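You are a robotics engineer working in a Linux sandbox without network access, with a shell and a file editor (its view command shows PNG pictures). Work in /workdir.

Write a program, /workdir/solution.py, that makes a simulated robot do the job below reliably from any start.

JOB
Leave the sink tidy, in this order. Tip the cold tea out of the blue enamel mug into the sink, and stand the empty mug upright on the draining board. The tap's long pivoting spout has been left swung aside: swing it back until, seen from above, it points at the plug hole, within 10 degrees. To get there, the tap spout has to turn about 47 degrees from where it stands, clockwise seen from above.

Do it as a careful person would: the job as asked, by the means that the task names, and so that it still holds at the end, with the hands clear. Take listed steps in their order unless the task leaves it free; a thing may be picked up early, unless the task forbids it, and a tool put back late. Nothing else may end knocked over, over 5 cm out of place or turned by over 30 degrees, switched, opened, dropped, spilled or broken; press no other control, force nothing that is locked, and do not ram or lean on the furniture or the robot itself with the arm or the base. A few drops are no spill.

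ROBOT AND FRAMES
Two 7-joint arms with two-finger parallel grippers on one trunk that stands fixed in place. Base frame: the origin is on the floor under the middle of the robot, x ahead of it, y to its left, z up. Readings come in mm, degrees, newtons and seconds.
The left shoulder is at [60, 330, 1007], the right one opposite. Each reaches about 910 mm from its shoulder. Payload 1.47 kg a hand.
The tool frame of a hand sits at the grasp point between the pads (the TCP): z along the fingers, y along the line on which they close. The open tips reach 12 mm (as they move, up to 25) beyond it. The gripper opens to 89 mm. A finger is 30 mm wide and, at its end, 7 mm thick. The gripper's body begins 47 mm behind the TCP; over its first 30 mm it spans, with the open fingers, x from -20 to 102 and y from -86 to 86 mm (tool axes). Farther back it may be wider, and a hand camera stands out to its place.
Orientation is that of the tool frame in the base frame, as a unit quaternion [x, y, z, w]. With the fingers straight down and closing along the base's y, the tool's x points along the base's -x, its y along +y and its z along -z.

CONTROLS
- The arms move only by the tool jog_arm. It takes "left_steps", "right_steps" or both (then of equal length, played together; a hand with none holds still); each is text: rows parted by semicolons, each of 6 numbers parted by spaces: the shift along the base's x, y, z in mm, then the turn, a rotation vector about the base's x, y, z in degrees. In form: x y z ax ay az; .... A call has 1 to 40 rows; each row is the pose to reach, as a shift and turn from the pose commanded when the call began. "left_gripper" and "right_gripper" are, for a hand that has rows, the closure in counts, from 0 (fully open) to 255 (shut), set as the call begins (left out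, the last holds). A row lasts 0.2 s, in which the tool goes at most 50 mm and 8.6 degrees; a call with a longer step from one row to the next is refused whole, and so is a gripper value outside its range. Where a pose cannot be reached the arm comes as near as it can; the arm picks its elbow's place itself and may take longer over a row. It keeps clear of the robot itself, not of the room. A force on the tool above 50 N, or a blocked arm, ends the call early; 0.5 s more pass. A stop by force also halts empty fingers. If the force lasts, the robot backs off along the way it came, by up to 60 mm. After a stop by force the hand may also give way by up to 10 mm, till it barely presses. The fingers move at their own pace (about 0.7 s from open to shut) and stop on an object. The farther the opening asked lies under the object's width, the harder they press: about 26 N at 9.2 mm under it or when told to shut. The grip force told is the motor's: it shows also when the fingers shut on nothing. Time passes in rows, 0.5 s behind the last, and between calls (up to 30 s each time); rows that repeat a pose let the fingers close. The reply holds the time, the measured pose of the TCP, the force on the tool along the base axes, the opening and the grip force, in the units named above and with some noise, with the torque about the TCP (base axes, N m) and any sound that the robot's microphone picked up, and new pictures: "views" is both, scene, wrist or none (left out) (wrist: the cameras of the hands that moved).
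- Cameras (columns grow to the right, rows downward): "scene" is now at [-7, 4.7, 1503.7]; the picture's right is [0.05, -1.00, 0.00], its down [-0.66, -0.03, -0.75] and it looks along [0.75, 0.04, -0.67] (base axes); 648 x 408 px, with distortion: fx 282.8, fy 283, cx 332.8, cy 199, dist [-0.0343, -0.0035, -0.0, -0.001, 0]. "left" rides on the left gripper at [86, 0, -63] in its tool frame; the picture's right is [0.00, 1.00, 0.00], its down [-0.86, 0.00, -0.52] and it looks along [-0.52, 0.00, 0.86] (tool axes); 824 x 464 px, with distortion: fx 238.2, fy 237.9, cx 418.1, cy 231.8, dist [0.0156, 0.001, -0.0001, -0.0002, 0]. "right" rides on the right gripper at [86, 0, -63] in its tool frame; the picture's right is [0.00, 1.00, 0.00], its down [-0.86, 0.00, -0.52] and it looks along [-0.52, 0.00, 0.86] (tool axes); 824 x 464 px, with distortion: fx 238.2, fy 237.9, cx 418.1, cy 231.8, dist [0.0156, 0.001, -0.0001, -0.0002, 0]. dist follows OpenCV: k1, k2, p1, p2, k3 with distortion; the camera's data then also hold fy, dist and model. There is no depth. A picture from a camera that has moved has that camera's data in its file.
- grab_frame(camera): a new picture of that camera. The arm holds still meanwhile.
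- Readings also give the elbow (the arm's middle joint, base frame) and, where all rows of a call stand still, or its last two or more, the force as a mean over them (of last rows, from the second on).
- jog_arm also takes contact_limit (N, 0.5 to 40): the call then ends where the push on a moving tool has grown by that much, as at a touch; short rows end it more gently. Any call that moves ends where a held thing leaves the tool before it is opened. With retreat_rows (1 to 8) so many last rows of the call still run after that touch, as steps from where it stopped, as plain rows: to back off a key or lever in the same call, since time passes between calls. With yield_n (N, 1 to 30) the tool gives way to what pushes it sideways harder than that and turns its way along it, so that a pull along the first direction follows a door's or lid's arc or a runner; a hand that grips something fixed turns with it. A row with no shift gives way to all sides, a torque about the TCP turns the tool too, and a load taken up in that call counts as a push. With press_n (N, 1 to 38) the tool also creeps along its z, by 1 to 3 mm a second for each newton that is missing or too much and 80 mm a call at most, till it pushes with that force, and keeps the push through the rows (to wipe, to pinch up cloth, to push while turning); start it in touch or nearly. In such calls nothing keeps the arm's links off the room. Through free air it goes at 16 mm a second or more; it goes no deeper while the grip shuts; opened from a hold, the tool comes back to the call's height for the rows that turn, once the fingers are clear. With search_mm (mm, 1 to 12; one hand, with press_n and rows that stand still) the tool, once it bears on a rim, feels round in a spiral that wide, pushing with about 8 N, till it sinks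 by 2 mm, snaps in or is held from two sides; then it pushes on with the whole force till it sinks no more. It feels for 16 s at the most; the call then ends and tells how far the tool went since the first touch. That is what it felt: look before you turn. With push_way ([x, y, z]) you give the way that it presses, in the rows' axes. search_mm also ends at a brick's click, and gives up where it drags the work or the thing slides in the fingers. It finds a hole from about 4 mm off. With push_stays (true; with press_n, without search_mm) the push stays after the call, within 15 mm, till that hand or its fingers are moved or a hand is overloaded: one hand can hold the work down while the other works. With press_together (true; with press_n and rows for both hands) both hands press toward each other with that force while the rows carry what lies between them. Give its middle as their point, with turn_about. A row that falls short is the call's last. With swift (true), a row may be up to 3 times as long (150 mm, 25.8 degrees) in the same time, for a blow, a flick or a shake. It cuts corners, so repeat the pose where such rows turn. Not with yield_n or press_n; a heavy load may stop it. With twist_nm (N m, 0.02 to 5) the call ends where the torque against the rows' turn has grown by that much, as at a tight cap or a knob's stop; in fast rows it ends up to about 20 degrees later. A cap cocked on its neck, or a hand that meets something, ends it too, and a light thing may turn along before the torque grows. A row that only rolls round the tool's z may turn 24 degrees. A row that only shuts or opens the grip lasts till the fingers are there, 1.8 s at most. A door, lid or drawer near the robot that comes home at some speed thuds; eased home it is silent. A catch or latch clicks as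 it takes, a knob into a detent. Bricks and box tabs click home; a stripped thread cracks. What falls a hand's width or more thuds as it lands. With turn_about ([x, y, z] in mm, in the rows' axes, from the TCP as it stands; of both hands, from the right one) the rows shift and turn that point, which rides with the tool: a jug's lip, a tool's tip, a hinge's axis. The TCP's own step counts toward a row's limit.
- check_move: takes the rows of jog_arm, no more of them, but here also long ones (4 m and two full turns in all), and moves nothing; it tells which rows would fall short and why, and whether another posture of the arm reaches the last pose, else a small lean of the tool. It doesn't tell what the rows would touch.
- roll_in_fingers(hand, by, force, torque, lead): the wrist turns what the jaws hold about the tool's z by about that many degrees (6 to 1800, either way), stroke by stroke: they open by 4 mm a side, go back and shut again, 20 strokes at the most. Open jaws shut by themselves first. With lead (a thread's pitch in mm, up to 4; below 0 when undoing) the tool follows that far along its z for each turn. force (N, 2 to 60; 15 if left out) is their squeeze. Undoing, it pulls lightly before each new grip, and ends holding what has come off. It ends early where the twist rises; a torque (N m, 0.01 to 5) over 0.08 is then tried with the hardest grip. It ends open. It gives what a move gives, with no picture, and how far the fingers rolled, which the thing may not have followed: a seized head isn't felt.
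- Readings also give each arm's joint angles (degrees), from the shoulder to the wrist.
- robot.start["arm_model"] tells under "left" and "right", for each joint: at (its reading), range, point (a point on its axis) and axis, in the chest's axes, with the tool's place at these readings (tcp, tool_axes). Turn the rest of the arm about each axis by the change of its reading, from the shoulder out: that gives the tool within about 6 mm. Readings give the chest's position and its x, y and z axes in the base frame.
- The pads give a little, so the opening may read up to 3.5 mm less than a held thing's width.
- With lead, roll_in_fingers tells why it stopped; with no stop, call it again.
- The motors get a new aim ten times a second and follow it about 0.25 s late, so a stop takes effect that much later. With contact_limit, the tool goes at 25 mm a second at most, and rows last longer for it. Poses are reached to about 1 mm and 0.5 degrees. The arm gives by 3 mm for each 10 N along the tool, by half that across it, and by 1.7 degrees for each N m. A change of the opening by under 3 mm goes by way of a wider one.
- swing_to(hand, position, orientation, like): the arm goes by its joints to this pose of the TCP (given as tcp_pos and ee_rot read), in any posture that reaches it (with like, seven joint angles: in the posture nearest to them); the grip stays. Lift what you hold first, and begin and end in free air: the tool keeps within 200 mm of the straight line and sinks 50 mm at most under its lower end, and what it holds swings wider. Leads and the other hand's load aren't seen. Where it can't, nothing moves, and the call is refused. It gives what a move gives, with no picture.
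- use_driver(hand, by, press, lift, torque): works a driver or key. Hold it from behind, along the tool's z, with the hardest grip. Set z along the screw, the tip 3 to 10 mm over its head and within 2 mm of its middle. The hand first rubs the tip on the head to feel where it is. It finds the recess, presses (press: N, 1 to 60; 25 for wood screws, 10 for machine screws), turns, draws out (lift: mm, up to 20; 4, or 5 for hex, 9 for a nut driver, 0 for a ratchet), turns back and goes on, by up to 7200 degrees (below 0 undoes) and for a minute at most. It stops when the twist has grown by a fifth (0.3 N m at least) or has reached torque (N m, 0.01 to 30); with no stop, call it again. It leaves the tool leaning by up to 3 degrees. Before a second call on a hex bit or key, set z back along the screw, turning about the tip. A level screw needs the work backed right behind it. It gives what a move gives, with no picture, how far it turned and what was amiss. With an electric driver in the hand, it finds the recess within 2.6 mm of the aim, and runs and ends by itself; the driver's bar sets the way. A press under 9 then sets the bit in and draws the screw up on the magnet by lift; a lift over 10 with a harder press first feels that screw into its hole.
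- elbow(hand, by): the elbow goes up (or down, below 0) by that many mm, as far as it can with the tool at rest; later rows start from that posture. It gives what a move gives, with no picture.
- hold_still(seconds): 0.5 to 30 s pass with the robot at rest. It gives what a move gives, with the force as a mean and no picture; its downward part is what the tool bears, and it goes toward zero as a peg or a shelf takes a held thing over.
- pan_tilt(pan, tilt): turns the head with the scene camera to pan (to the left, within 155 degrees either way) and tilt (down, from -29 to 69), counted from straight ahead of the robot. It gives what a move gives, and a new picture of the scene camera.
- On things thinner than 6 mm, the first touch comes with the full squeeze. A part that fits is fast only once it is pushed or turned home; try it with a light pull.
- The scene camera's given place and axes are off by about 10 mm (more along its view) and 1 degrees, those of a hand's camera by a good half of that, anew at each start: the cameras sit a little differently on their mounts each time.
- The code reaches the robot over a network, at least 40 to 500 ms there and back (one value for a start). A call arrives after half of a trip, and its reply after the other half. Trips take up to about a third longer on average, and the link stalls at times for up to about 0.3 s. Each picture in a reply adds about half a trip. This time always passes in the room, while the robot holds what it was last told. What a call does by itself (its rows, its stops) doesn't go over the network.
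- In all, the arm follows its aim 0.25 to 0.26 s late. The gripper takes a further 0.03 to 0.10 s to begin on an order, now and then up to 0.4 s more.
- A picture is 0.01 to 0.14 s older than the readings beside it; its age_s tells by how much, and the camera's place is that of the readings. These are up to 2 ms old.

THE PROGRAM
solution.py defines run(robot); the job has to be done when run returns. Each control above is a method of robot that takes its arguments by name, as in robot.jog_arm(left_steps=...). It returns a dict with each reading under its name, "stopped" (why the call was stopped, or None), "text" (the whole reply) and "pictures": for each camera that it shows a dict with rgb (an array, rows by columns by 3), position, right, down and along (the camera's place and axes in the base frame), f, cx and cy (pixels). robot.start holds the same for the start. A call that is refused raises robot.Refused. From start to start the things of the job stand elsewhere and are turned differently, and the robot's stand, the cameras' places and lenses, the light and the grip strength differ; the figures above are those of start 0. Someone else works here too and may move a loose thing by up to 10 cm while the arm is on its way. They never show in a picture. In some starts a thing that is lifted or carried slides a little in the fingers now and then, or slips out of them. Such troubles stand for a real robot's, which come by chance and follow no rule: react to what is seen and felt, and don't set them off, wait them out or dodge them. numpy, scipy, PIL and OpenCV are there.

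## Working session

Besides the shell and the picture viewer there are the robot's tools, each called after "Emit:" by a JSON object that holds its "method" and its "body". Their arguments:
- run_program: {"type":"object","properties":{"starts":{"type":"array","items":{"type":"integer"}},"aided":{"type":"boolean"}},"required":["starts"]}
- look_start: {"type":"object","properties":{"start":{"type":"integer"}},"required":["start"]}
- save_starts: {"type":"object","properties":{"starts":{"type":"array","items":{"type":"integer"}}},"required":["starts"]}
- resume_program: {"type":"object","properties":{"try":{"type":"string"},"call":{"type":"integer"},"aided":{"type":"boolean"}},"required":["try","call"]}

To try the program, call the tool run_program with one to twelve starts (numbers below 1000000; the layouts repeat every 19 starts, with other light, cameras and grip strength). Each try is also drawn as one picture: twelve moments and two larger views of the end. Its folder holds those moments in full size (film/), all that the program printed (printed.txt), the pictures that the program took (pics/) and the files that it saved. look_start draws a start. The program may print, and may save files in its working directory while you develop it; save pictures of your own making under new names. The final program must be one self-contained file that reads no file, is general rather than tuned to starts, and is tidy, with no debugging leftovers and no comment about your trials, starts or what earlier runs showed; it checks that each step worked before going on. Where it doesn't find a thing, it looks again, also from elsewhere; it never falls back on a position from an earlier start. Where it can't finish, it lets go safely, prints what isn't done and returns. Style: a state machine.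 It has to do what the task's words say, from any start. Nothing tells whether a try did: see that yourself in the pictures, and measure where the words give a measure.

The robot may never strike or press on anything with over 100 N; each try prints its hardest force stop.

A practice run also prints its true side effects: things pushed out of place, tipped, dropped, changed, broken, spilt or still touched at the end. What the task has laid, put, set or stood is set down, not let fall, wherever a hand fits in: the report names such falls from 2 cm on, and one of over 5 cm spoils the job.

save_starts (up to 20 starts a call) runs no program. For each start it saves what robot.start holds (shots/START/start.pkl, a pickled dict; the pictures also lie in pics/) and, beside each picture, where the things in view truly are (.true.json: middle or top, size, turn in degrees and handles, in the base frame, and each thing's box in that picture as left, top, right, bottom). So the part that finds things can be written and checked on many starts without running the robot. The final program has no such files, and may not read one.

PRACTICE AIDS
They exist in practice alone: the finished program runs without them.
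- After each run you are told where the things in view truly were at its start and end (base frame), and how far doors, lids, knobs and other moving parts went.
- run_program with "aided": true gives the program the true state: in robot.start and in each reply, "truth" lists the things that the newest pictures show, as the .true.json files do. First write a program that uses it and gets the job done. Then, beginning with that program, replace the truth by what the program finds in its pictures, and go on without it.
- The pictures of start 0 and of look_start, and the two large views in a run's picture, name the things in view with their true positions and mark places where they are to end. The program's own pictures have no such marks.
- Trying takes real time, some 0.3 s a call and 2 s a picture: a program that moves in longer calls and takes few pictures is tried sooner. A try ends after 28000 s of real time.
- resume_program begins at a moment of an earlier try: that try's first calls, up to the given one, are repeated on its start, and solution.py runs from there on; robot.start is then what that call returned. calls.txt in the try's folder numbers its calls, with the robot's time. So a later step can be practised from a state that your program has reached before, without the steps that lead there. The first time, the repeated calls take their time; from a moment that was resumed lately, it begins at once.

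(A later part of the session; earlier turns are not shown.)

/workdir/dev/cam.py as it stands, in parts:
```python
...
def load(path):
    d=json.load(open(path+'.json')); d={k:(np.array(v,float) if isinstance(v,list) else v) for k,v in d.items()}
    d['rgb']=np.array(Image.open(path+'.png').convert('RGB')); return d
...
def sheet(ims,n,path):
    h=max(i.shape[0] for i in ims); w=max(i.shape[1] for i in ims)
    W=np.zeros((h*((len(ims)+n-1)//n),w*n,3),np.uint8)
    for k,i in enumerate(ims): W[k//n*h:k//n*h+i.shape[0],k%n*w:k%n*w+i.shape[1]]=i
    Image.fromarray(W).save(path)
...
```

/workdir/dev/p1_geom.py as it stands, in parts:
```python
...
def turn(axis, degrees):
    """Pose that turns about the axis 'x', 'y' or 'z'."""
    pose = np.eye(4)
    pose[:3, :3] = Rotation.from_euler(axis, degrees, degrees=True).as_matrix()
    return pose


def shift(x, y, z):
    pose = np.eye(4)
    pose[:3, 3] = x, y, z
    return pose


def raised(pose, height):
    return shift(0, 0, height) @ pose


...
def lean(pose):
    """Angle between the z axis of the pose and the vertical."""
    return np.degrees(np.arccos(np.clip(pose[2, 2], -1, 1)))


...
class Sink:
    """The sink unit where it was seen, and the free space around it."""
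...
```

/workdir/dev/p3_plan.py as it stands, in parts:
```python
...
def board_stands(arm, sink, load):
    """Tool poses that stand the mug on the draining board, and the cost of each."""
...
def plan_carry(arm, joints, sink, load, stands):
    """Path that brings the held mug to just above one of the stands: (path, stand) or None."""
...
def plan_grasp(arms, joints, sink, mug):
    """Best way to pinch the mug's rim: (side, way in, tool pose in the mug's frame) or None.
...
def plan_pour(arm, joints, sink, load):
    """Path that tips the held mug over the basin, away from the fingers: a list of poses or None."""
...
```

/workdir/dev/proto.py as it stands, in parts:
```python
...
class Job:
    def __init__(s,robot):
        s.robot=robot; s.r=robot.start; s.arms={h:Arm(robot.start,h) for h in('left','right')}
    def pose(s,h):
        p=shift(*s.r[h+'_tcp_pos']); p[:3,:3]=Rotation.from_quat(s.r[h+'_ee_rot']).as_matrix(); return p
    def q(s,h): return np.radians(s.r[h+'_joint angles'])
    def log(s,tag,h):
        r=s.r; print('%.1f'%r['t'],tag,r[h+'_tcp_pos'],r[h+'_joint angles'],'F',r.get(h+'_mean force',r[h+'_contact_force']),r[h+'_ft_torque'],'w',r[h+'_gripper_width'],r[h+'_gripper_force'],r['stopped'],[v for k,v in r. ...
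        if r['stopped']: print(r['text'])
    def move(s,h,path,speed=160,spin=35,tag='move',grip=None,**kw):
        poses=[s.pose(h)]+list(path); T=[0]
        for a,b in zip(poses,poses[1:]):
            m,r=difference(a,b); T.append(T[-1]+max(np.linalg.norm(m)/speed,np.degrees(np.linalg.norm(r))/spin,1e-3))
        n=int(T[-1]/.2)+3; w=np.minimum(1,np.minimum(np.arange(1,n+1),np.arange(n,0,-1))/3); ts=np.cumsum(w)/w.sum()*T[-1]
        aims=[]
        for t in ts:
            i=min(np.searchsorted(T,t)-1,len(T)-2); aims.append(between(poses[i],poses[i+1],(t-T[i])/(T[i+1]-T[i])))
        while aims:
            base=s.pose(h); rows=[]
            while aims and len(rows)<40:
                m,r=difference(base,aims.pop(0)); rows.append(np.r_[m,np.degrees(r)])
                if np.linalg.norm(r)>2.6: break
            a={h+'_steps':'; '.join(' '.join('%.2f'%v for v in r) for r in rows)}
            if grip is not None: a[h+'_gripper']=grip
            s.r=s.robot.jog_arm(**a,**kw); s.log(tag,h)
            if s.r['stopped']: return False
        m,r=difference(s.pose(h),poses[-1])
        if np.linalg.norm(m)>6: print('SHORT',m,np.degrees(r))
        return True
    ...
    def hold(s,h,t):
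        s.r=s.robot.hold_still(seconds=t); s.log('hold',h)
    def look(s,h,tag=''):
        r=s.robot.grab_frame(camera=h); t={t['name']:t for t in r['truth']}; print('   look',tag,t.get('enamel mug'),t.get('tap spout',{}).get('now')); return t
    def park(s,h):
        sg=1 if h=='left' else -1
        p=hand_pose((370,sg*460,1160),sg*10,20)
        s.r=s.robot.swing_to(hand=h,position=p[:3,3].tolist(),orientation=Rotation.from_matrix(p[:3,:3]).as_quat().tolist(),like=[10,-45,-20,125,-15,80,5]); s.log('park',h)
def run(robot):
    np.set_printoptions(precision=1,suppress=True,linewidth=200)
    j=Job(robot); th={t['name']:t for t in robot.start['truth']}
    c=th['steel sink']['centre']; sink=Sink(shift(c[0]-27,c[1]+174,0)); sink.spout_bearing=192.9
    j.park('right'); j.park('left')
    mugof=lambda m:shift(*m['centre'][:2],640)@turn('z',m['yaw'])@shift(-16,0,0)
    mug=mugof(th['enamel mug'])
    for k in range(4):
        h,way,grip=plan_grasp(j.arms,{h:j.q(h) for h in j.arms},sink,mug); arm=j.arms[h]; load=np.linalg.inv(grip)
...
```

View /workdir/runs/006_start3/film.png

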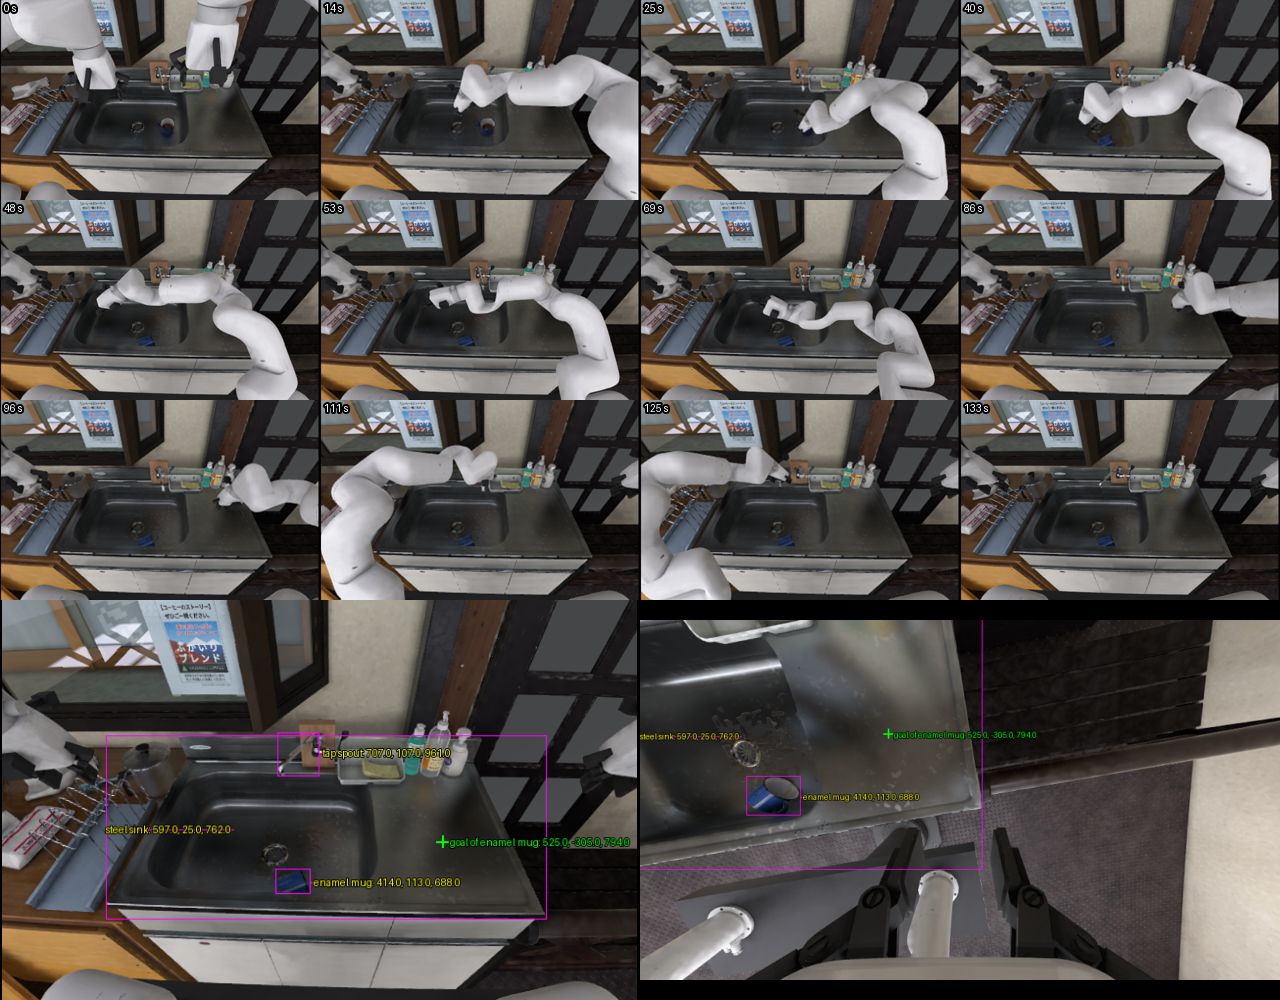

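```bash
cd /workdir/runs; for s in 1 5 6 7 8; do echo == $s; cut -c1-300 006_start$s/printed.txt | sed "s/'name': 'enamel mug', //; s/'size': \[118.0, 86.0, 80.0\], //" | grep -v '^[a-z_]*:' | awk '/^grasp/{print} /^[0-9]/{ n=split($0,a," w "); printf "%s %s w %s |", $1,$2,substr(a[2],1,10)} /look/{ match($0,/tilt.: [0-9]+/); printf " %s %s\n", $2, substr($0,RSTART,RLENGTH)}' | head -19; done
```

```text
== 1
3.7 park w 89.0 0.0 N |7.2 park w 88.9 0.0 N |grasp left tilt 30.0 pred [34.2] [[ 20.4  46.3  -5.6 109.9 -20.6  -6.4  24.7]]
12.2 move w 46.7 0.0 N | entry tilt': 0
14.7 move w 46.7 0.0 N | hover tilt': 0
16.8 move w 46.7 0.0 N | near tilt': 0
19.9 move w 46.7 0.0 N |21.5 hold w 46.7 0.2 N | at tilt': 0
22.8 grip w 11.3 27.7  | gripped tilt': 2
24.5 move w 10.9 27.6  |26.5 hold w 10.9 27.7  | lifted tilt': 6
30.1 move w 10.9 28.1  |34.6 move w 10.9 27.6  | upright tilt': 5
37.8 pour3 w 10.9 27.6  |39.9 hold w 10.9 28.1  | {'centre': tilt': 49
42.5 pour5 w 10.9 28.0  |44.5 hold w 10.9 28.0  | {'centre': tilt': 79
46.5 pour6 w 10.9 28.1  |48.6 hold w 10.9 27.7  | {'centre': tilt': 94
50.6 pour7 w 10.9 27.7  |52.7 hold w 10.9 27.7  | {'centre': tilt': 109
54.7 pour8 w 10.9 28.7  |56.8 hold w 10.9 27.8  | {'centre': tilt': 124
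62.2 move w 10.9 28.3  |64.3 hold w 10.9 28.2  | back tilt': 5
73.3 move w 10.9 27.9  |74.1 move w 10.9 27.7  | over tilt': 5
77.2 move w 10.9 27.7  | down tilt': 4
78.7 grip w 47.3 0.2 N | released tilt': 0
81.8 move w 47.3 0.0 N | placed tilt': 0
84.1 move w 47.3 0.1 N |86.5 park w 47.3 0.1 N |91.2 move w 54.0 0.0 N | spout tilt': 0
== 5
3.6 park w 88.9 0.2 N |7.3 park w 89.0 0.0 N |grasp left tilt 30.0 pred [32.6] [[ 44.1  49.7  -7.5  97.6  69.3   7.8 -70.4]]
13.0 move w 46.8 0.0 N | entry tilt': 0
15.7 move w 46.8 0.0 N | hover tilt': 0
18.1 move w 46.8 0.1 N | near tilt': 0
21.5 move w 46.8 0.1 N |23.2 hold w 46.8 0.0 N | at tilt': 0
24.9 grip w 12.5 28.3  | gripped tilt': 1
26.9 move w 12.6 27.7  |29.1 hold w 12.6 27.7  | lifted tilt': 5
32.9 move w 12.6 27.2  |37.6 move w 10.9 27.2  | upright tilt': 9
41.0 pour3 w 10.9 27.7  |43.3 hold w 10.9 28.3  | {'centre': tilt': 41
46.5 pour5 w 10.3 27.5  |48.7 hold w 10.3 28.3  | {'centre': tilt': 67
51.2 pour6 w 10.3 27.8  |53.4 hold w 10.3 27.5  | {'centre': tilt': 82
56.0 pour7 w 10.3 27.7  |58.2 hold w 10.3 28.2  | {'centre': tilt': 96
60.8 pour8 w 10.3 28.5  |63.0 hold w 10.3 28.3  | {'centre': tilt': 111
68.9 move w 8.4 28.1 N |71.1 hold w 8.4 27.6 N | back tilt': 20
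79.9 move w 8.4 28.0 N | over tilt': 22
83.2 move w 8.4 28.3 s | down tilt': 22
84.8 grip w 46.7 0.1 N | released tilt': 0
88.3 move w 46.7 0.0 N | placed tilt': 0
90.9 move w 46.7 0.1 N |94.0 park w 46.7 0.0 N |99.8 move w 53.6 0.0 N | spout tilt': 0
== 6
3.6 park w 88.9 0.0 N |7.4 park w 88.9 0.1 N |grasp right tilt 30.0 pred [31.5] [[ 28.3  48.6  -1.7 103.5 -35.6  -2.6  35.5]]
14.9 move w 46.9 0.1 N | entry tilt': 0
17.5 move w 46.9 0.0 N | hover tilt': 0
19.9 move w 46.9 0.0 N | near tilt': 0
23.5 move w 46.9 0.0 N |25.3 hold w 46.9 0.0 N | at tilt': 0
26.9 grip w 12.5 27.9  | gripped tilt': 1
28.9 move w 11.7 28.2  |31.1 hold w 11.3 28.3  | lifted tilt': 5
35.0 move w 11.3 28.5  |38.4 move w 11.3 27.8  | upright tilt': 4
42.0 pour3 w 11.3 28.0  |44.2 hold w 10.5 27.7  | {'centre': tilt': 44
47.3 pour5 w 10.5 27.6  |49.5 hold w 10.5 27.8  | {'centre': tilt': 74
52.1 pour6 w 11.0 28.3  |54.3 hold w 11.0 27.7  | {'centre': tilt': 89
56.7 pour7 w 11.0 27.6  |58.9 hold w 11.0 27.9  | {'centre': tilt': 104
61.4 pour8 w 11.0 27.5  |63.5 hold w 11.0 28.2  | {'centre': tilt': 119
70.1 move w 10.8 27.3  |72.2 hold w 10.8 27.8  | back tilt': 8
79.5 move w 10.7 27.9  | over tilt': 10
83.0 move w 10.7 27.4  | down tilt': 10
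84.4 grip w 46.9 0.1 N | released tilt': 0
87.8 move w 46.9 0.1 N | placed tilt': 0
90.4 move w 46.9 0.0 N |91.7 park w 46.9 0.1 N |96.8 move w 53.8 0.2 N | spout tilt': 0
== 7
3.6 park w 89.1 0.1 N |7.1 park w 88.7 0.1 N |grasp left tilt 30.0 pred [40.2] [[ 9.6 52.8 -2.  96.4  9.9  0.8 -7. ]]
12.4 move w 47.4 0.1 N | entry tilt': 0
14.8 move w 47.4 0.1 N | hover tilt': 0
16.9 move w 47.4 0.0 N | near tilt': 0
20.1 move w 47.4 0.2 N |21.6 hold w 47.4 0.1 N | at tilt': 0
22.9 grip w 12.0 27.9  | gripped tilt': 1
24.5 move w 10.6 28.0  |26.6 hold w 10.6 28.1  | lifted tilt': 5
30.4 move w 10.6 27.6  |33.8 move w 10.6 28.0  | upright tilt': 5
37.0 pour3 w 10.6 28.0  |39.1 hold w 10.6 27.8  | {'centre': tilt': 47
41.6 pour5 w 10.6 28.1  |43.6 hold w 10.6 28.0  | {'centre': tilt': 76
45.6 pour6 w 10.6 27.8  |47.6 hold w 10.6 27.7  | {'centre': tilt': 92
49.5 pour7 w 10.6 27.5  |51.6 hold w 10.6 27.7  | {'centre': tilt': 106
53.5 pour8 w 10.6 28.3  |55.5 hold w 10.6 27.6  | {'centre': tilt': 122
61.5 move w 10.6 28.0  |63.5 hold w 10.6 27.9  | back tilt': 5
70.2 move w 10.6 27.6  | over tilt': 5
73.2 move w 10.6 27.7  | down tilt': 4
74.8 grip w 47.2 0.1 N | released tilt': 0
77.9 move w 47.2 0.1 N | placed tilt': 0
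80.1 move w 47.2 0.0 N |82.8 park w 47.2 0.2 N |88.5 move w 54.6 0.1 N | spout tilt': 0
== 8
3.7 park w 88.7 0.0 N |7.6 park w 88.6 0.1 N |grasp right tilt 29.99999999999997 pred [42.] [[29.9 62.8  3.6 76.2 -5.5 11.2  0.8]]
15.5 move w 47.6 0.1 N | entry tilt': 0
18.3 move w 47.6 0.1 N | hover tilt': 0
21.0 move w 47.6 0.1 N | near tilt': 0
24.6 move w 47.6 0.0 N |26.4 hold w 47.6 0.1 N | at tilt': 0
28.3 grip w 12.9 27.6  | gripped tilt': 1
30.5 move w 12.8 27.5  |32.8 hold w 12.8 27.7  | lifted tilt': 5
36.7 move w 12.8 28.0  |40.4 move w 12.8 28.2  | upright tilt': 4
44.1 pour3 w 12.8 27.7  |46.4 hold w 12.8 28.0  | {'centre': tilt': 49
49.9 pour5 w 12.8 28.2  |52.2 hold w 12.8 27.6  | {'centre': tilt': 78
55.1 pour6 w 12.8 27.8  |57.4 hold w 12.8 27.9  | {'centre': tilt': 93
60.3 pour7 w 12.8 27.6  |62.6 hold w 12.8 27.8  | {'centre': tilt': 109
65.5 pour8 w 12.8 28.2  |67.8 hold w 12.8 28.3  | {'centre': tilt': 123
74.1 move w 12.8 27.8  |76.4 hold w 12.8 28.8  | back tilt': 5
84.1 move w 12.8 27.8  | over tilt': 4
87.8 move w 12.8 27.4  | down tilt': 4
89.7 grip w 46.8 0.0 N | released tilt': 0
93.5 move w 46.8 0.1 N | placed tilt': 0
96.6 move w 46.8 0.0 N |98.0 park w 46.8 0.0 N |103.4 move w 54.5 0.0 N | spout tilt': 0
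```

```bash
cd /workdir/dev; cat > sh.py <<'E'
import sys,glob,cv2,numpy as np
from cam import sheet
from PIL import Image
def show(paths,out,n=3,scale=0.6,crop=None,gain=1.2):
    ims=[]
    for p in paths:
        im=np.array(Image.open(p).convert('RGB'))
        if crop: im=im[crop[1]:crop[3],crop[0]:crop[2]]
        im=(255*(im/255.)**(1/gain)).astype(np.uint8)
        im=cv2.resize(im,None,fx=scale,fy=scale,interpolation=cv2.INTER_AREA if scale<1 else cv2.INTER_CUBIC)
        cv2.putText(im,p.split('runs/')[-1].replace('/pics',''),(3,12),0,.4,(255,255,0)); ims.append(im)
    sheet(ims,n,out)
if __name__=='__main__':
    show(sys.argv[1:],'/tmp/s.png')
E
python3 -c "
from sh import *
fs=sorted(glob.glob('../runs/006_start3/pics/0*_right.png'))[1:8]+sorted(glob.glob('../runs/006_start1/pics/0*_left.png'))[4:9]
show(fs,'/tmp/s.png',n=3,scale=1.0,crop=(200,100,640,464))"
```

```text
(no output)
```

View /tmp/s.png

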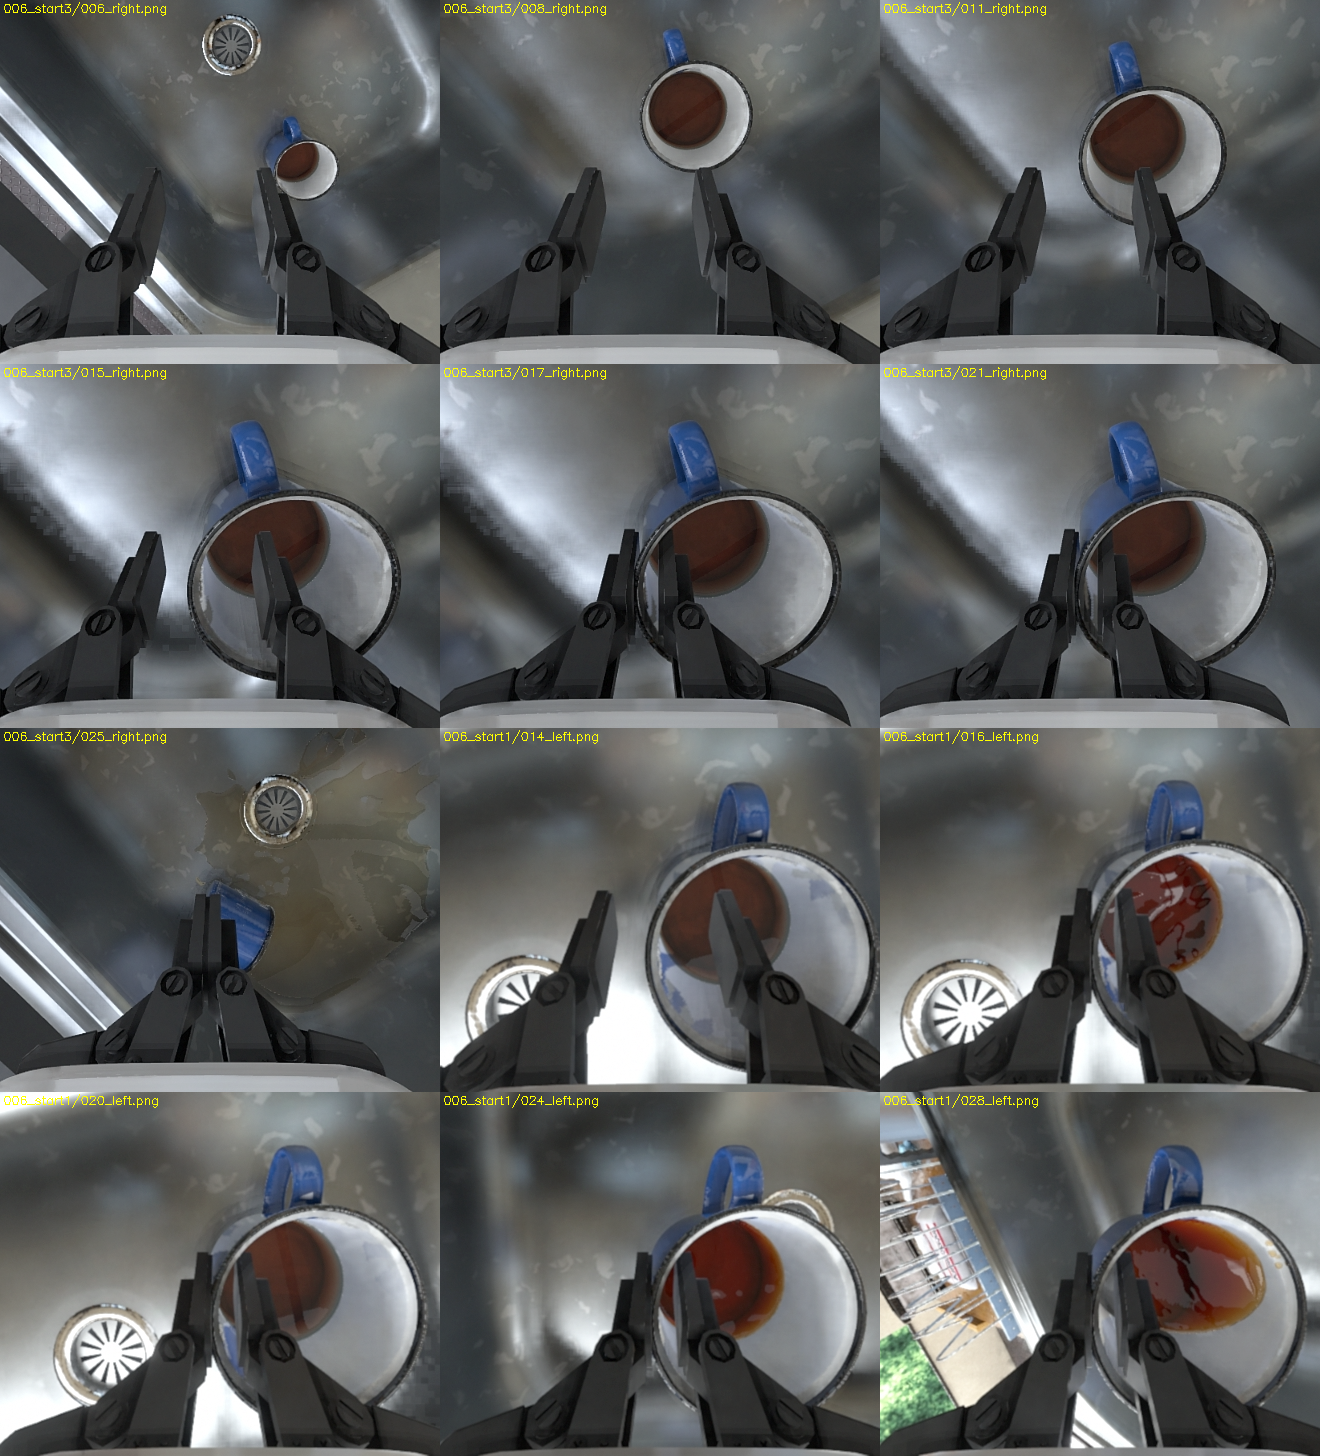

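```bash
cd /workdir/dev; python3 -c "
from sh import *
fs=sorted(glob.glob('../runs/006_start5/pics/0*_left.png'))[5:17]
show(fs,'/tmp/s.png',n=4,scale=0.9,crop=(280,140,660,464))
import pickle
st=pickle.load(open('../shots/0/start.pkl','rb')); print(st['arm_model']['left']['range'])
"; cat ../runs/006_start5/pics/020_left.json; ls ../runs/006_start5/ ../runs/006_start5/pics | head -30; grep -n "look" ../runs/006_start5/printed.txt | sed "s/'name': 'enamel mug', //; s/'size': \[118.0, 86.0, 80.0\], //" | head -18
```

```text
[[-175.0, 175.0], [-116.0, 118.0], [-175.0, 175.0], [-3.0, 181.0], [-175.0, 175.0], [-95.0, 178.0], [-175.0, 175.0]]
../runs/006_start5/:
calls.txt
film
film.png
pics
printed.txt
solution.py

../runs/006_start5/pics:
000_left.json
000_left.png
000_right.json
000_right.png
000_scene.json
000_scene.png
006_left.json
006_left.png
008_left.json
008_left.png
011_left.json
011_left.png
015_left.json
015_left.png
017_left.json
017_left.png
021_left.json
021_left.png
025_left.json
025_left.png
029_left.json
5:   look entry {'centre': [597.0, -73.0, 680.0], 'yaw': -59.0, 'tilt': 0, 'foot_top_z': [640.0, 720.0], 'handles': [[626.0, -121.0, 691.0]]} 40.0
7:   look hover {'centre': [597.0, -73.0, 680.0], 'yaw': -59.0, 'tilt': 0, 'foot_top_z': [640.0, 720.0], 'handles': [[626.0, -121.0, 691.0]]} 40.0
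9:   look near {'centre': [597.0, -73.0, 680.0], 'yaw': -59.0, 'tilt': 0, 'foot_top_z': [640.0, 720.0], 'handles': [[626.0, -121.0, 691.0]]} 40.0
12:   look at {'centre': [597.0, -73.0, 680.0], 'yaw': -59.0, 'tilt': 0, 'foot_top_z': [640.0, 720.0], 'handles': [[626.0, -121.0, 691.0]]} 40.0
14:   look gripped {'centre': [599.0, -75.0, 681.0], 'yaw': -55.0, 'tilt': 1, 'foot_top_z': [640.0, 722.0], 'handles': [[631.0, -122.0, 692.0]]} 40.0
17:   look lifted {'centre': [600.0, -72.0, 700.0], 'yaw': -56.0, 'tilt': 5, 'foot_top_z': [657.0, 744.0], 'handles': [[631.0, -120.0, 711.0]]} 40.0
21:   look upright {'centre': [620.0, 236.0, 762.0], 'yaw': -57.0, 'tilt': 9, 'foot_top_z': [711.0, 814.0], 'handles': [[649.0, 189.0, 780.0]]} 40.0
24:   look  {'centre': [625.0, 253.0, 789.0], 'yaw': -65.0, 'tilt': 41, 'foot_top_z': [712.0, 866.0], 'handles': [[643.0, 204.0, 764.0]]} 40.0
27:   look  {'centre': [630.0, 248.0, 813.0], 'yaw': -65.0, 'tilt': 67, 'foot_top_z': [733.0, 892.0], 'handles': [[639.0, 214.0, 767.0]]} 40.0
30:   look  {'centre': [633.0, 245.0, 822.0], 'yaw': -47.0, 'tilt': 82, 'foot_top_z': [749.0, 896.0], 'handles': [[640.0, 222.0, 770.0]]} 40.0
33:   look  {'centre': [632.0, 234.0, 832.0], 'yaw': 4.0, 'tilt': 96, 'foot_top_z': [761.0, 903.0], 'handles': [[642.0, 225.0, 776.0]]} 40.0
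36:   look  {'centre': [634.0, 226.0, 837.0], 'yaw': 36.0, 'tilt': 111, 'foot_top_z': [761.0, 912.0], 'handles': [[648.0, 230.0, 781.0]]} 40.0
39:   look back {'centre': [622.0, 229.0, 766.0], 'yaw': -61.0, 'tilt': 20, 'foot_top_z': [704.0, 829.0], 'handles': [[645.0, 184.0, 794.0]]} 40.0
41:   look over {'centre': [515.0, -343.0, 869.0], 'yaw': -73.0, 'tilt': 22, 'foot_top_z': [805.0, 932.0], 'handles': [[528.0, -391.0, 898.0]]} 40.0
66:   look down {'centre': [516.0, -344.0, 849.0], 'yaw': -73.0, 'tilt': 22, 'foot_top_z': [785.0, 912.0], 'handles': [[529.0, -392.0, 878.0]]} 40.0
68:   look released {'centre': [529.0, -340.0, 834.0], 'yaw': -54.0, 'tilt': 0, 'foot_top_z': [794.0, 874.0], 'handles': [[562.0, -387.0, 845.0]]} 40.0
70:   look placed {'centre': [529.0, -340.0, 834.0], 'yaw': -54.0, 'tilt': 0, 'foot_top_z': [794.0, 874.0], 'handles': [[562.0, -387.0, 845.0]]} 40.0
74:   look spout {'centre': [529.0, -340.0, 834.0], 'yaw': -54.0, 'tilt': 0, 'foot_top_z': [794.0, 874.0], 'handles': [[562.0, -387.0, 845.0]]} 40.0cat: ../runs/006_start5/pics/020_left.json: No such file or directory
```

View /tmp/s.png

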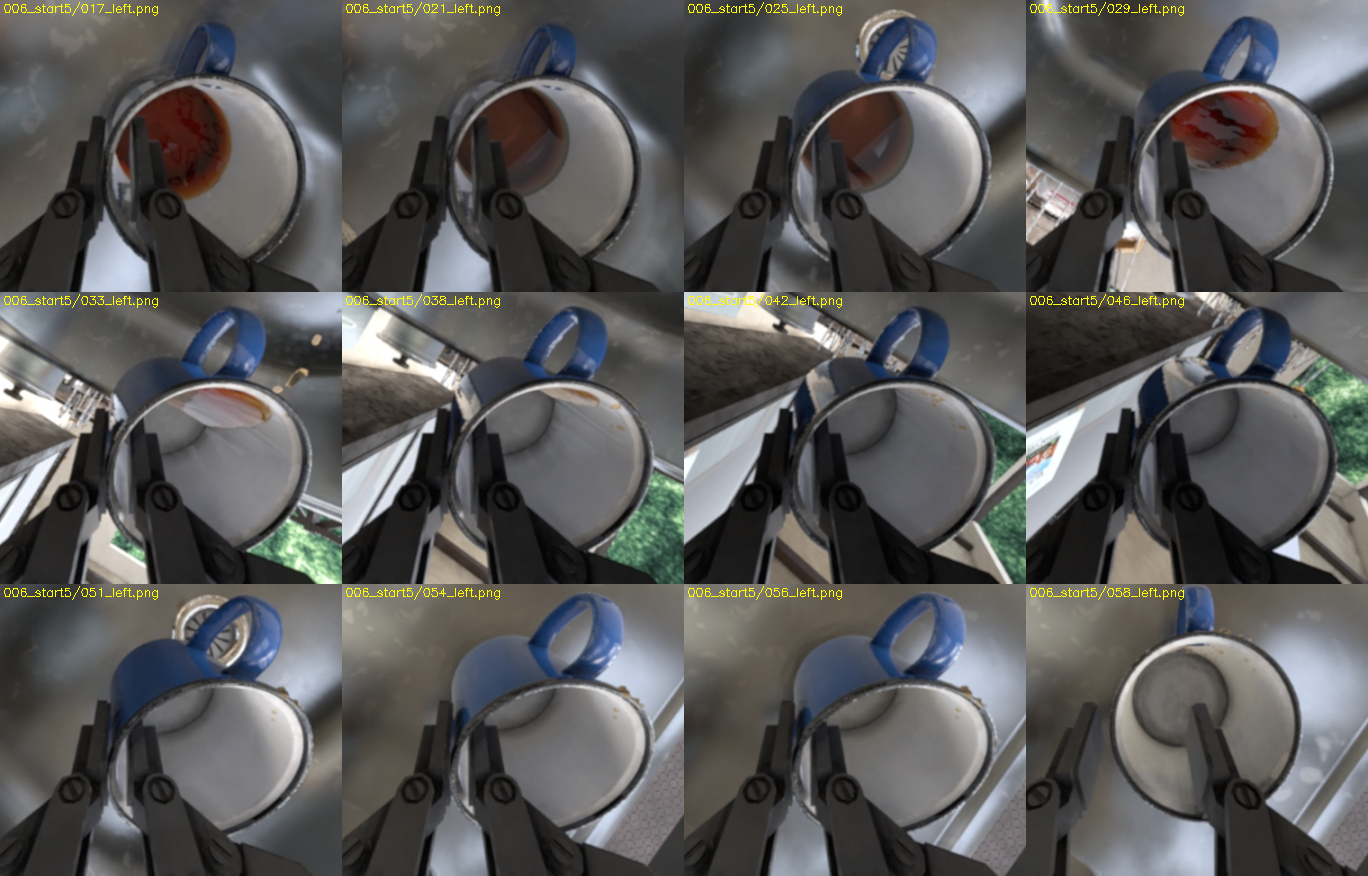

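```bash
cd /workdir/dev; python3 - <<'E'
s=open('proto.py').read()
i=s.index('def run(robot):')
head=s[:i].replace("len(rows)<40","len(rows)<s.chunk").replace("s.robot=robot;","s.robot=robot; s.chunk=40;")
head=head.replace("print('%.1f'%r['t'],tag,r[h+'_tcp_pos'],r[h+'_joint angles'],'F'","print('%.1f'%r['t'],tag,r[h+'_tcp_pos'],'F'").replace("if r['stopped']: print(r['text'])","")
head=head.replace("print('   look',tag,t.get('enamel mug'),t.get('tap spout',{}).get('now'))","m=t.get('enamel mug',{}); print('   look',tag,m.get('centre'),m.get('yaw'),m.get('tilt'),m.get('handles'))")
open('proto_head.py','w').write(head)
open('e1.py','w').write('''
PINCH_DEPTH=20.0
def run(robot):
    np.set_printoptions(precision=1,suppress=True,linewidth=200)
    j=Job(robot); th={t['name']:t for t in robot.start['truth']}
    c=th['steel sink']['centre']; sink=Sink(shift(c[0]-27,c[1]+174,0)); sink.spout_bearing=192.9
    j.park('right'); j.park('left')
    mugof=lambda m:shift(*m['centre'][:2],640)@turn('z',m['yaw'])@shift(-16,0,0)
    mug=mugof(th['enamel mug'])
    for k in range(4):
        h,way,grip=plan_grasp(j.arms,{h:j.q(h) for h in j.arms},sink,mug); arm=j.arms[h]; load=np.linalg.inv(grip)
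        print('grasp',h,'tilt',180-lean(way[3]))
        j.move(h,way[:3],grip=120); m2=mugof(j.look(h,'hover')['enamel mug'])
        if np.linalg.norm(m2[:3,3]-mug[:3,3])<4: break
        mug=m2; j.move(h,way[:2][::-1]); j.park(h)
    j.move(h,[way[3]@shift(0,0,-50)],speed=60)
    j.move(h,way[3:],speed=25,contact_limit=6)
    j.grip(h,255); j.look(h,'gripped'); j.chunk=6
    j.move(h,[raised(way[3],25)],speed=40); j.hold(h,1.5); j.look(h,'lifted')
    if not j.move(h,[way[2],way[1]],speed=80): j.hold(h,1.5); j.look(h); return
    p=plan_pour(arm,j.q(h),sink,load)
    if not j.move(h,p[:1],speed=80,spin=25): j.hold(h,1.5); j.look(h); return
    j.look(h,'upright')
    if not j.move(h,p[1:],speed=80,spin=25,tag='pour'): j.hold(h,1.5); j.look(h); return
    j.hold(h,1.5); j.look(h)
    if not j.move(h,p[::-1][1:],speed=80,spin=30): j.hold(h,1.5); j.look(h); return
    j.hold(h,1.5); j.look(h,'back')
    path,stand=plan_carry(arm,j.q(h),sink,load,board_stands(arm,sink,load))
    if not j.move(h,path,speed=100): j.hold(h,1.5); j.look(h); return
    j.look(h,'over')
    j.move(h,[raised(stand,-12)],speed=15,contact_limit=4); j.look(h,'down')
    j.grip(h,120); j.look(h,'released')
    j.move(h,[j.pose(h)@shift(0,0,-110)],speed=60); j.look(h,'placed')
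''')
E
cat p1_geom.py p3_plan.py proto_head.py e1.py > ../solution.py
```

```text
(no output)
```

Emit:
{"method": "run_program", "body": {"starts": [3,5], "aided": true}}

```text
start 3: the program ran to its end; ended at 88 s after 45 calls; force stops 0; side effects: none; picture: runs/007_start3/film.png
truly, at the start (base frame, mm): enamel mug middle [553.0, 11.0, 680.0], turned 69.0 degrees; steel sink middle [597.0, 25.0, 762.0], turned -90.0 degrees; draining board top [525.0, -305.0, 794.0], turned -90.0 degrees; tap spout middle [695.0, 42.0, 961.0], turned to 40.0 degrees (shut 0.0, open 40.0)
truly, at the end (base frame, mm): enamel mug middle [539.0, -296.0, 834.0], turned 36.0 degrees; steel sink middle [597.0, 25.0, 762.0], turned -90.0 degrees; draining board top [525.0, -305.0, 794.0], turned -90.0 degrees; tap spout middle [695.0, 42.0, 961.0], turned to 40.0 degrees (shut 0.0, open 40.0); sink drawer middle [470.0, -321.0, 680.0], slid to 0.0 (shut 0.0, open 330.0); dish soap cap middle [821.0, -263.0, 964.0], turned -102.0 degrees; hand gel pump middle [814.0, -329.0, 1019.0], slid to -0.0 (shut 0.0, open 12.0); dish soap bottle middle [821.0, -263.0, 876.0], turned -102.0 degrees; hand gel bottle middle [819.0, -330.0, 896.0], turned -90.0 degrees; yellow sponge middle [795.0, -152.0, 817.0]; foam soap pump middle [825.0, -407.0, 947.0], slid to -0.0 (shut 0.0, open 14.0); foam soap bottle middle [826.0, -408.0, 854.0], turned -90.0 degrees; sponge tray middle [800.0, -118.0, 825.0], turned -89.0 degrees; tap lever middle [778.0, -11.0, 928.0], turned to -0.0 degrees (shut 0.0, open 80.0)
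truly, parts that move: tap spout turns from 0 (shut) to 40 (open) degrees: 40 at the start, 40 to 40 on the way, 40 at the end; tap lever turns from 0 (shut) to 80 (open) degrees: -0 at the start, -0 to -0 on the way, -0 at the end; sink drawer slides from 0 (shut) to 330 (open) mm: 0 at the start, 0 to 0 on the way, 0 at the end; centre sink door turns from 0 (shut) to 100 (open) degrees: 0 at the start, 0 to 0 on the way, 0 at the end; hand gel pump slides from 0 (shut) to 12 (open) mm: -0 at the start, -0 to -0 on the way, -0 at the end; foam soap pump slides from 0 (shut) to 14 (open) mm: -0 at the start, -0 to -0 on the way, -0 at the end
8.1 None []
44.1 pour [481.2, 238.8, 926.8] F [0.0, -0.2, -3.0] [-0.01, -0.05, -0.02] w 8.7 27.9 None []
46.2 pour [502.9, 213.6, 949.4] F [1.0, 0.1, -1.1] [-0.05, -0.05, 0.02] w 8.7 28.2 None []
48.4 pour [520.4, 177.6, 955.6] F [0.8, 0.4, -1.5] [-0.05, -0.01, -0.03] w 8.7 27.7 None []
49.8 pour [521.6, 164.2, 954.9] F [-0.2, 0.0, -1.3] [-0.03, -0.03, 0.0] w 8.7 27.9 None []
52.1 hold [521.7, 164.2, 955.1] F [-0.06, 0.06, -1.38] [-0.07, -0.03, 0.0] w 8.7 28.0 None []
   look  [511.0, 195.0, 937.0] 14.0 121 [[569.0, 200.0, 932.0]]
54.6 move [510.2, 203.1, 954.0] F [-0.6, 1.1, -1.8] [0.0, -0.01, -0.02] w 9.4 28.0 None []
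56.7 move [485.2, 236.0, 932.2] F [-0.5, -0.1, -1.9] [-0.01, -0.01, -0.02] w 9.4 27.9 None []
58.9 move [461.9, 246.3, 889.8] F [-0.8, -0.4, -0.7] [0.03, -0.02, 0.0] w 9.0 28.0 None []
60.8 move [454.3, 241.8, 859.6] F [-1.3, 1.1, -0.9] [0.0, 0.04, 0.02] w 9.0 28.0 None []
63.1 hold [454.3, 241.5, 859.4] F [-0.11, 0.07, -1.43] [0.04, 0.02, 0.02] w 9.0 27.8 None []
   look back [478.0, 219.0, 841.0] 47.0 4 [[516.0, 260.0, 855.0]]
66.6 move [463.0, 180.9, 894.8] F [0.2, -0.6, -1.3] [0.02, -0.01, 0.01] w 9.0 27.7 None []
69.3 move [478.9, 65.1, 894.7] F [0.6, -0.2, -1.8] [0.07, 0.03, -0.02] w 9.0 27.9 None []
71.3 move [492.2, -48.4, 894.6] F [-0.5, -0.7, -1.1] [0.06, 0.0, 0.01] w 9.0 28.1 None []
73.4 move [509.8, -165.7, 895.4] F [1.4, 0.3, -1.3] [0.02, 0.02, 0.02] w 9.0 27.2 None []
75.4 move [522.4, -266.9, 889.0] F [-0.4, -0.7, -0.5] [0.04, 0.01, -0.02] w 9.0 27.5 None []
76.5 move [522.9, -269.8, 883.6] F [-0.5, 0.1, -1.0] [0.09, -0.01, -0.02] w 9.0 27.9 None []
   look over [540.0, -298.0, 865.0] 31.0 4 [[588.0, -268.0, 880.0]]
79.1 move [523.3, -269.7, 868.9] F [-0.2, 0.8, -1.9] [0.03, 0.03, 0.0] w 9.0 27.8 None []
81.3 move [523.0, -269.4, 855.4] F [-0.1, 0.1, 0.5] [0.0, 0.03, -0.01] w 9.0 28.0 stopped in row 6 (right hand): the force on the tool changed by as much as was asked; the commanded pose now lies on the row's line, as far along as the tool got []
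   look down [540.0, -298.0, 837.0] 31.0 3 [[588.0, -268.0, 851.0]]
83.2 grip [523.0, -269.4, 855.4] F [0.43, -0.12, -0.2] [0.02, -0.04, -0.01] w 47.2 0.0 None []
   look released [539.0, -296.0, 834.0] 36.0 0 [[585.0, -263.0, 845.0]]
85.7 move [504.8, -270.1, 907.1] F [0.1, 0.1, 0.1] [0.0, 0.03, 0.0] w 47.2 0.0 None []
87.8 move [485.6, -270.1, 959.8] F [-0.7, -0.1, -0.2] [-0.01, -0.02, -0.02] w 47.2 0.0 None []
   look placed [539.0, -296.0, 834.0] 36.0 0 [[585.0, -263.0, 845.0]]

start 5: the program ran to its end; ended at 85 s after 47 calls; force stops 0; side effects: none; picture: runs/007_start5/film.png
truly, at the start (base frame, mm): enamel mug middle [597.0, -73.0, 680.0], turned -59.0 degrees; steel sink middle [647.0, -25.0, 762.0], turned -90.0 degrees; draining board top [575.0, -355.0, 794.0], turned -90.0 degrees; tap spout middle [745.0, -8.0, 961.0], turned to 40.0 degrees (shut 0.0, open 40.0)
truly, at the end (base frame, mm): enamel mug middle [517.0, -338.0, 834.0], turned -54.0 degrees; steel sink middle [647.0, -25.0, 762.0], turned -90.0 degrees; draining board top [575.0, -355.0, 794.0], turned -90.0 degrees; tap spout middle [745.0, -8.0, 961.0], turned to 40.0 degrees (shut 0.0, open 40.0); sink drawer middle [520.0, -371.0, 680.0], slid to 0.0 (shut 0.0, open 330.0); yellow sponge middle [845.0, -202.0, 817.0]; dish soap cap middle [871.0, -313.0, 964.0], turned -102.0 degrees; tap lever middle [828.0, -61.0, 928.0], turned to -0.0 degrees (shut 0.0, open 80.0); dish soap bottle middle [871.0, -313.0, 876.0], turned -102.0 degrees; hand gel pump middle [864.0, -379.0, 1019.0], slid to -0.0 (shut 0.0, open 12.0); sponge tray middle [851.0, -168.0, 825.0], turned -88.0 degrees; hand gel bottle middle [869.0, -380.0, 896.0], turned -90.0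 degrees; foam soap pump middle [875.0, -456.0, 947.0], slid to -0.0 (shut 0.0, open 14.0); foam soap bottle middle [876.0, -458.0, 854.0], turned -90.0 degrees
truly, parts that move: tap spout turns from 0 (shut) to 40 (open) degrees: 40 at the start, 40 to 40 on the way, 40 at the end; tap lever turns from 0 (shut) to 80 (open) degrees: -0 at the start, -0 to -0 on the way, -0 at the end; sink drawer slides from 0 (shut) to 330 (open) mm: 0 at the start, 0 to 0 on the way, 0 at the end; centre sink door turns from 0 (shut) to 100 (open) degrees: 0 at the start, 0 to 0 on the way, 0 at the end; hand gel pump slides from 0 (shut) to 12 (open) mm: -0 at the start, -0 to -0 on the way, -0 at the end; foam soap pump slides from 0 (shut) to 14 (open) mm: -0 at the start, -0 to -0 on the way, -0 at the end
 pour [653.5, 234.4, 857.3] F [0.2, -0.5, -2.1] [-0.06, -0.01, 0.03] w 11.2 28.2 None []
46.3 pour [650.3, 197.6, 863.8] F [-0.3, 0.1, -0.8] [-0.07, 0.01, -0.02] w 11.2 28.0 None []
47.6 pour [645.0, 187.1, 862.1] F [0.5, 0.0, -2.5] [-0.06, 0.0, 0.04] w 11.2 27.8 None []
49.8 hold [645.2, 187.5, 861.9] F [-0.11, 0.26, -1.37] [-0.07, -0.01, -0.01] w 11.2 28.2 None []
   look  [632.0, 227.0, 842.0] 36.0 120 [[656.0, 237.0, 791.0]]
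52.1 move [653.3, 222.5, 860.8] F [-0.1, -0.8, -0.8] [-0.01, 0.0, 0.05] w 11.2 28.2 None []
54.1 move [650.0, 259.2, 841.2] F [-0.3, -0.6, -1.5] [-0.02, -0.05, 0.03] w 11.2 27.9 None []
56.0 move [638.3, 276.1, 805.1] F [0.6, -0.2, -1.2] [0.03, -0.04, 0.0] w 11.2 28.0 None []
57.7 move [631.1, 277.6, 779.4] F [0.1, -0.3, -1.4] [0.05, -0.02, 0.02] w 11.2 28.5 None []
59.9 hold [631.3, 277.7, 779.4] F [0.06, -0.08, -1.49] [0.08, -0.03, 0.01] w 11.2 27.9 None []
   look back [619.0, 238.0, 760.0] -51.0 0 [[654.0, 193.0, 771.0]]
62.5 move [629.4, 276.3, 877.2] F [0.3, 0.7, -2.0] [0.03, -0.04, 0.01] w 11.2 27.9 None []
64.4 move [617.8, 196.8, 914.8] F [0.4, -0.5, -0.5] [0.03, -0.05, 0.02] w 11.2 27.5 None []
66.3 move [598.2, 78.5, 914.8] F [-0.4, 1.1, -0.6] [0.05, -0.03, -0.04] w 11.2 28.4 None []
68.2 move [579.2, -37.2, 913.3] F [0.1, 0.1, -1.2] [0.06, 0.0, 0.0] w 11.2 27.7 None []
70.2 move [559.1, -154.9, 912.7] F [-0.5, -0.7, -1.4] [0.03, -0.02, -0.03] w 10.5 27.8 None []
72.1 move [540.2, -270.0, 914.3] F [0.4, 0.6, -1.8] [-0.02, -0.02, 0.02] w 9.7 28.3 None []
73.6 move [534.7, -300.7, 884.3] F [0.2, 0.0, -1.4] [0.01, -0.03, 0.04] w 9.7 27.9 None []
   look over [512.0, -338.0, 868.0] -69.0 7 [[531.0, -390.0, 886.0]]
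75.9 move [533.8, -300.5, 871.3] F [-0.3, -0.3, -1.5] [0.07, -0.04, 0.03] w 9.7 27.7 None []
78.3 move [534.6, -299.8, 855.8] F [0.5, 0.9, 1.3] [0.02, 0.06, 0.0] w 9.7 27.7 stopped in row 6 (left hand): the force on the tool changed by as much as was asked; the commanded pose now lies on the row's line, as far along as the tool got []
   look down [512.0, -337.0, 840.0] -69.0 8 [[531.0, -389.0, 858.0]]
79.9 grip [534.5, -299.9, 855.8] F [0.16, 0.15, -0.04] [-0.01, 0.0, -0.01] w 46.4 0.1 None []
   look released [517.0, -338.0, 834.0] -54.0 0 [[550.0, -384.0, 845.0]]
82.3 move [520.3, -276.7, 904.4] F [-0.1, -0.1, 1.1] [0.0, -0.01, 0.02] w 46.4 0.1 None []
84.2 move [502.8, -253.9, 950.1] F [-0.9, -0.3, -1.0] [0.01, 0.0, 0.01] w 46.4 0.0 None []
   look placed [517.0, -338.0, 834.0] -54.0 0 [[550.0, -384.0, 845.0]]
```

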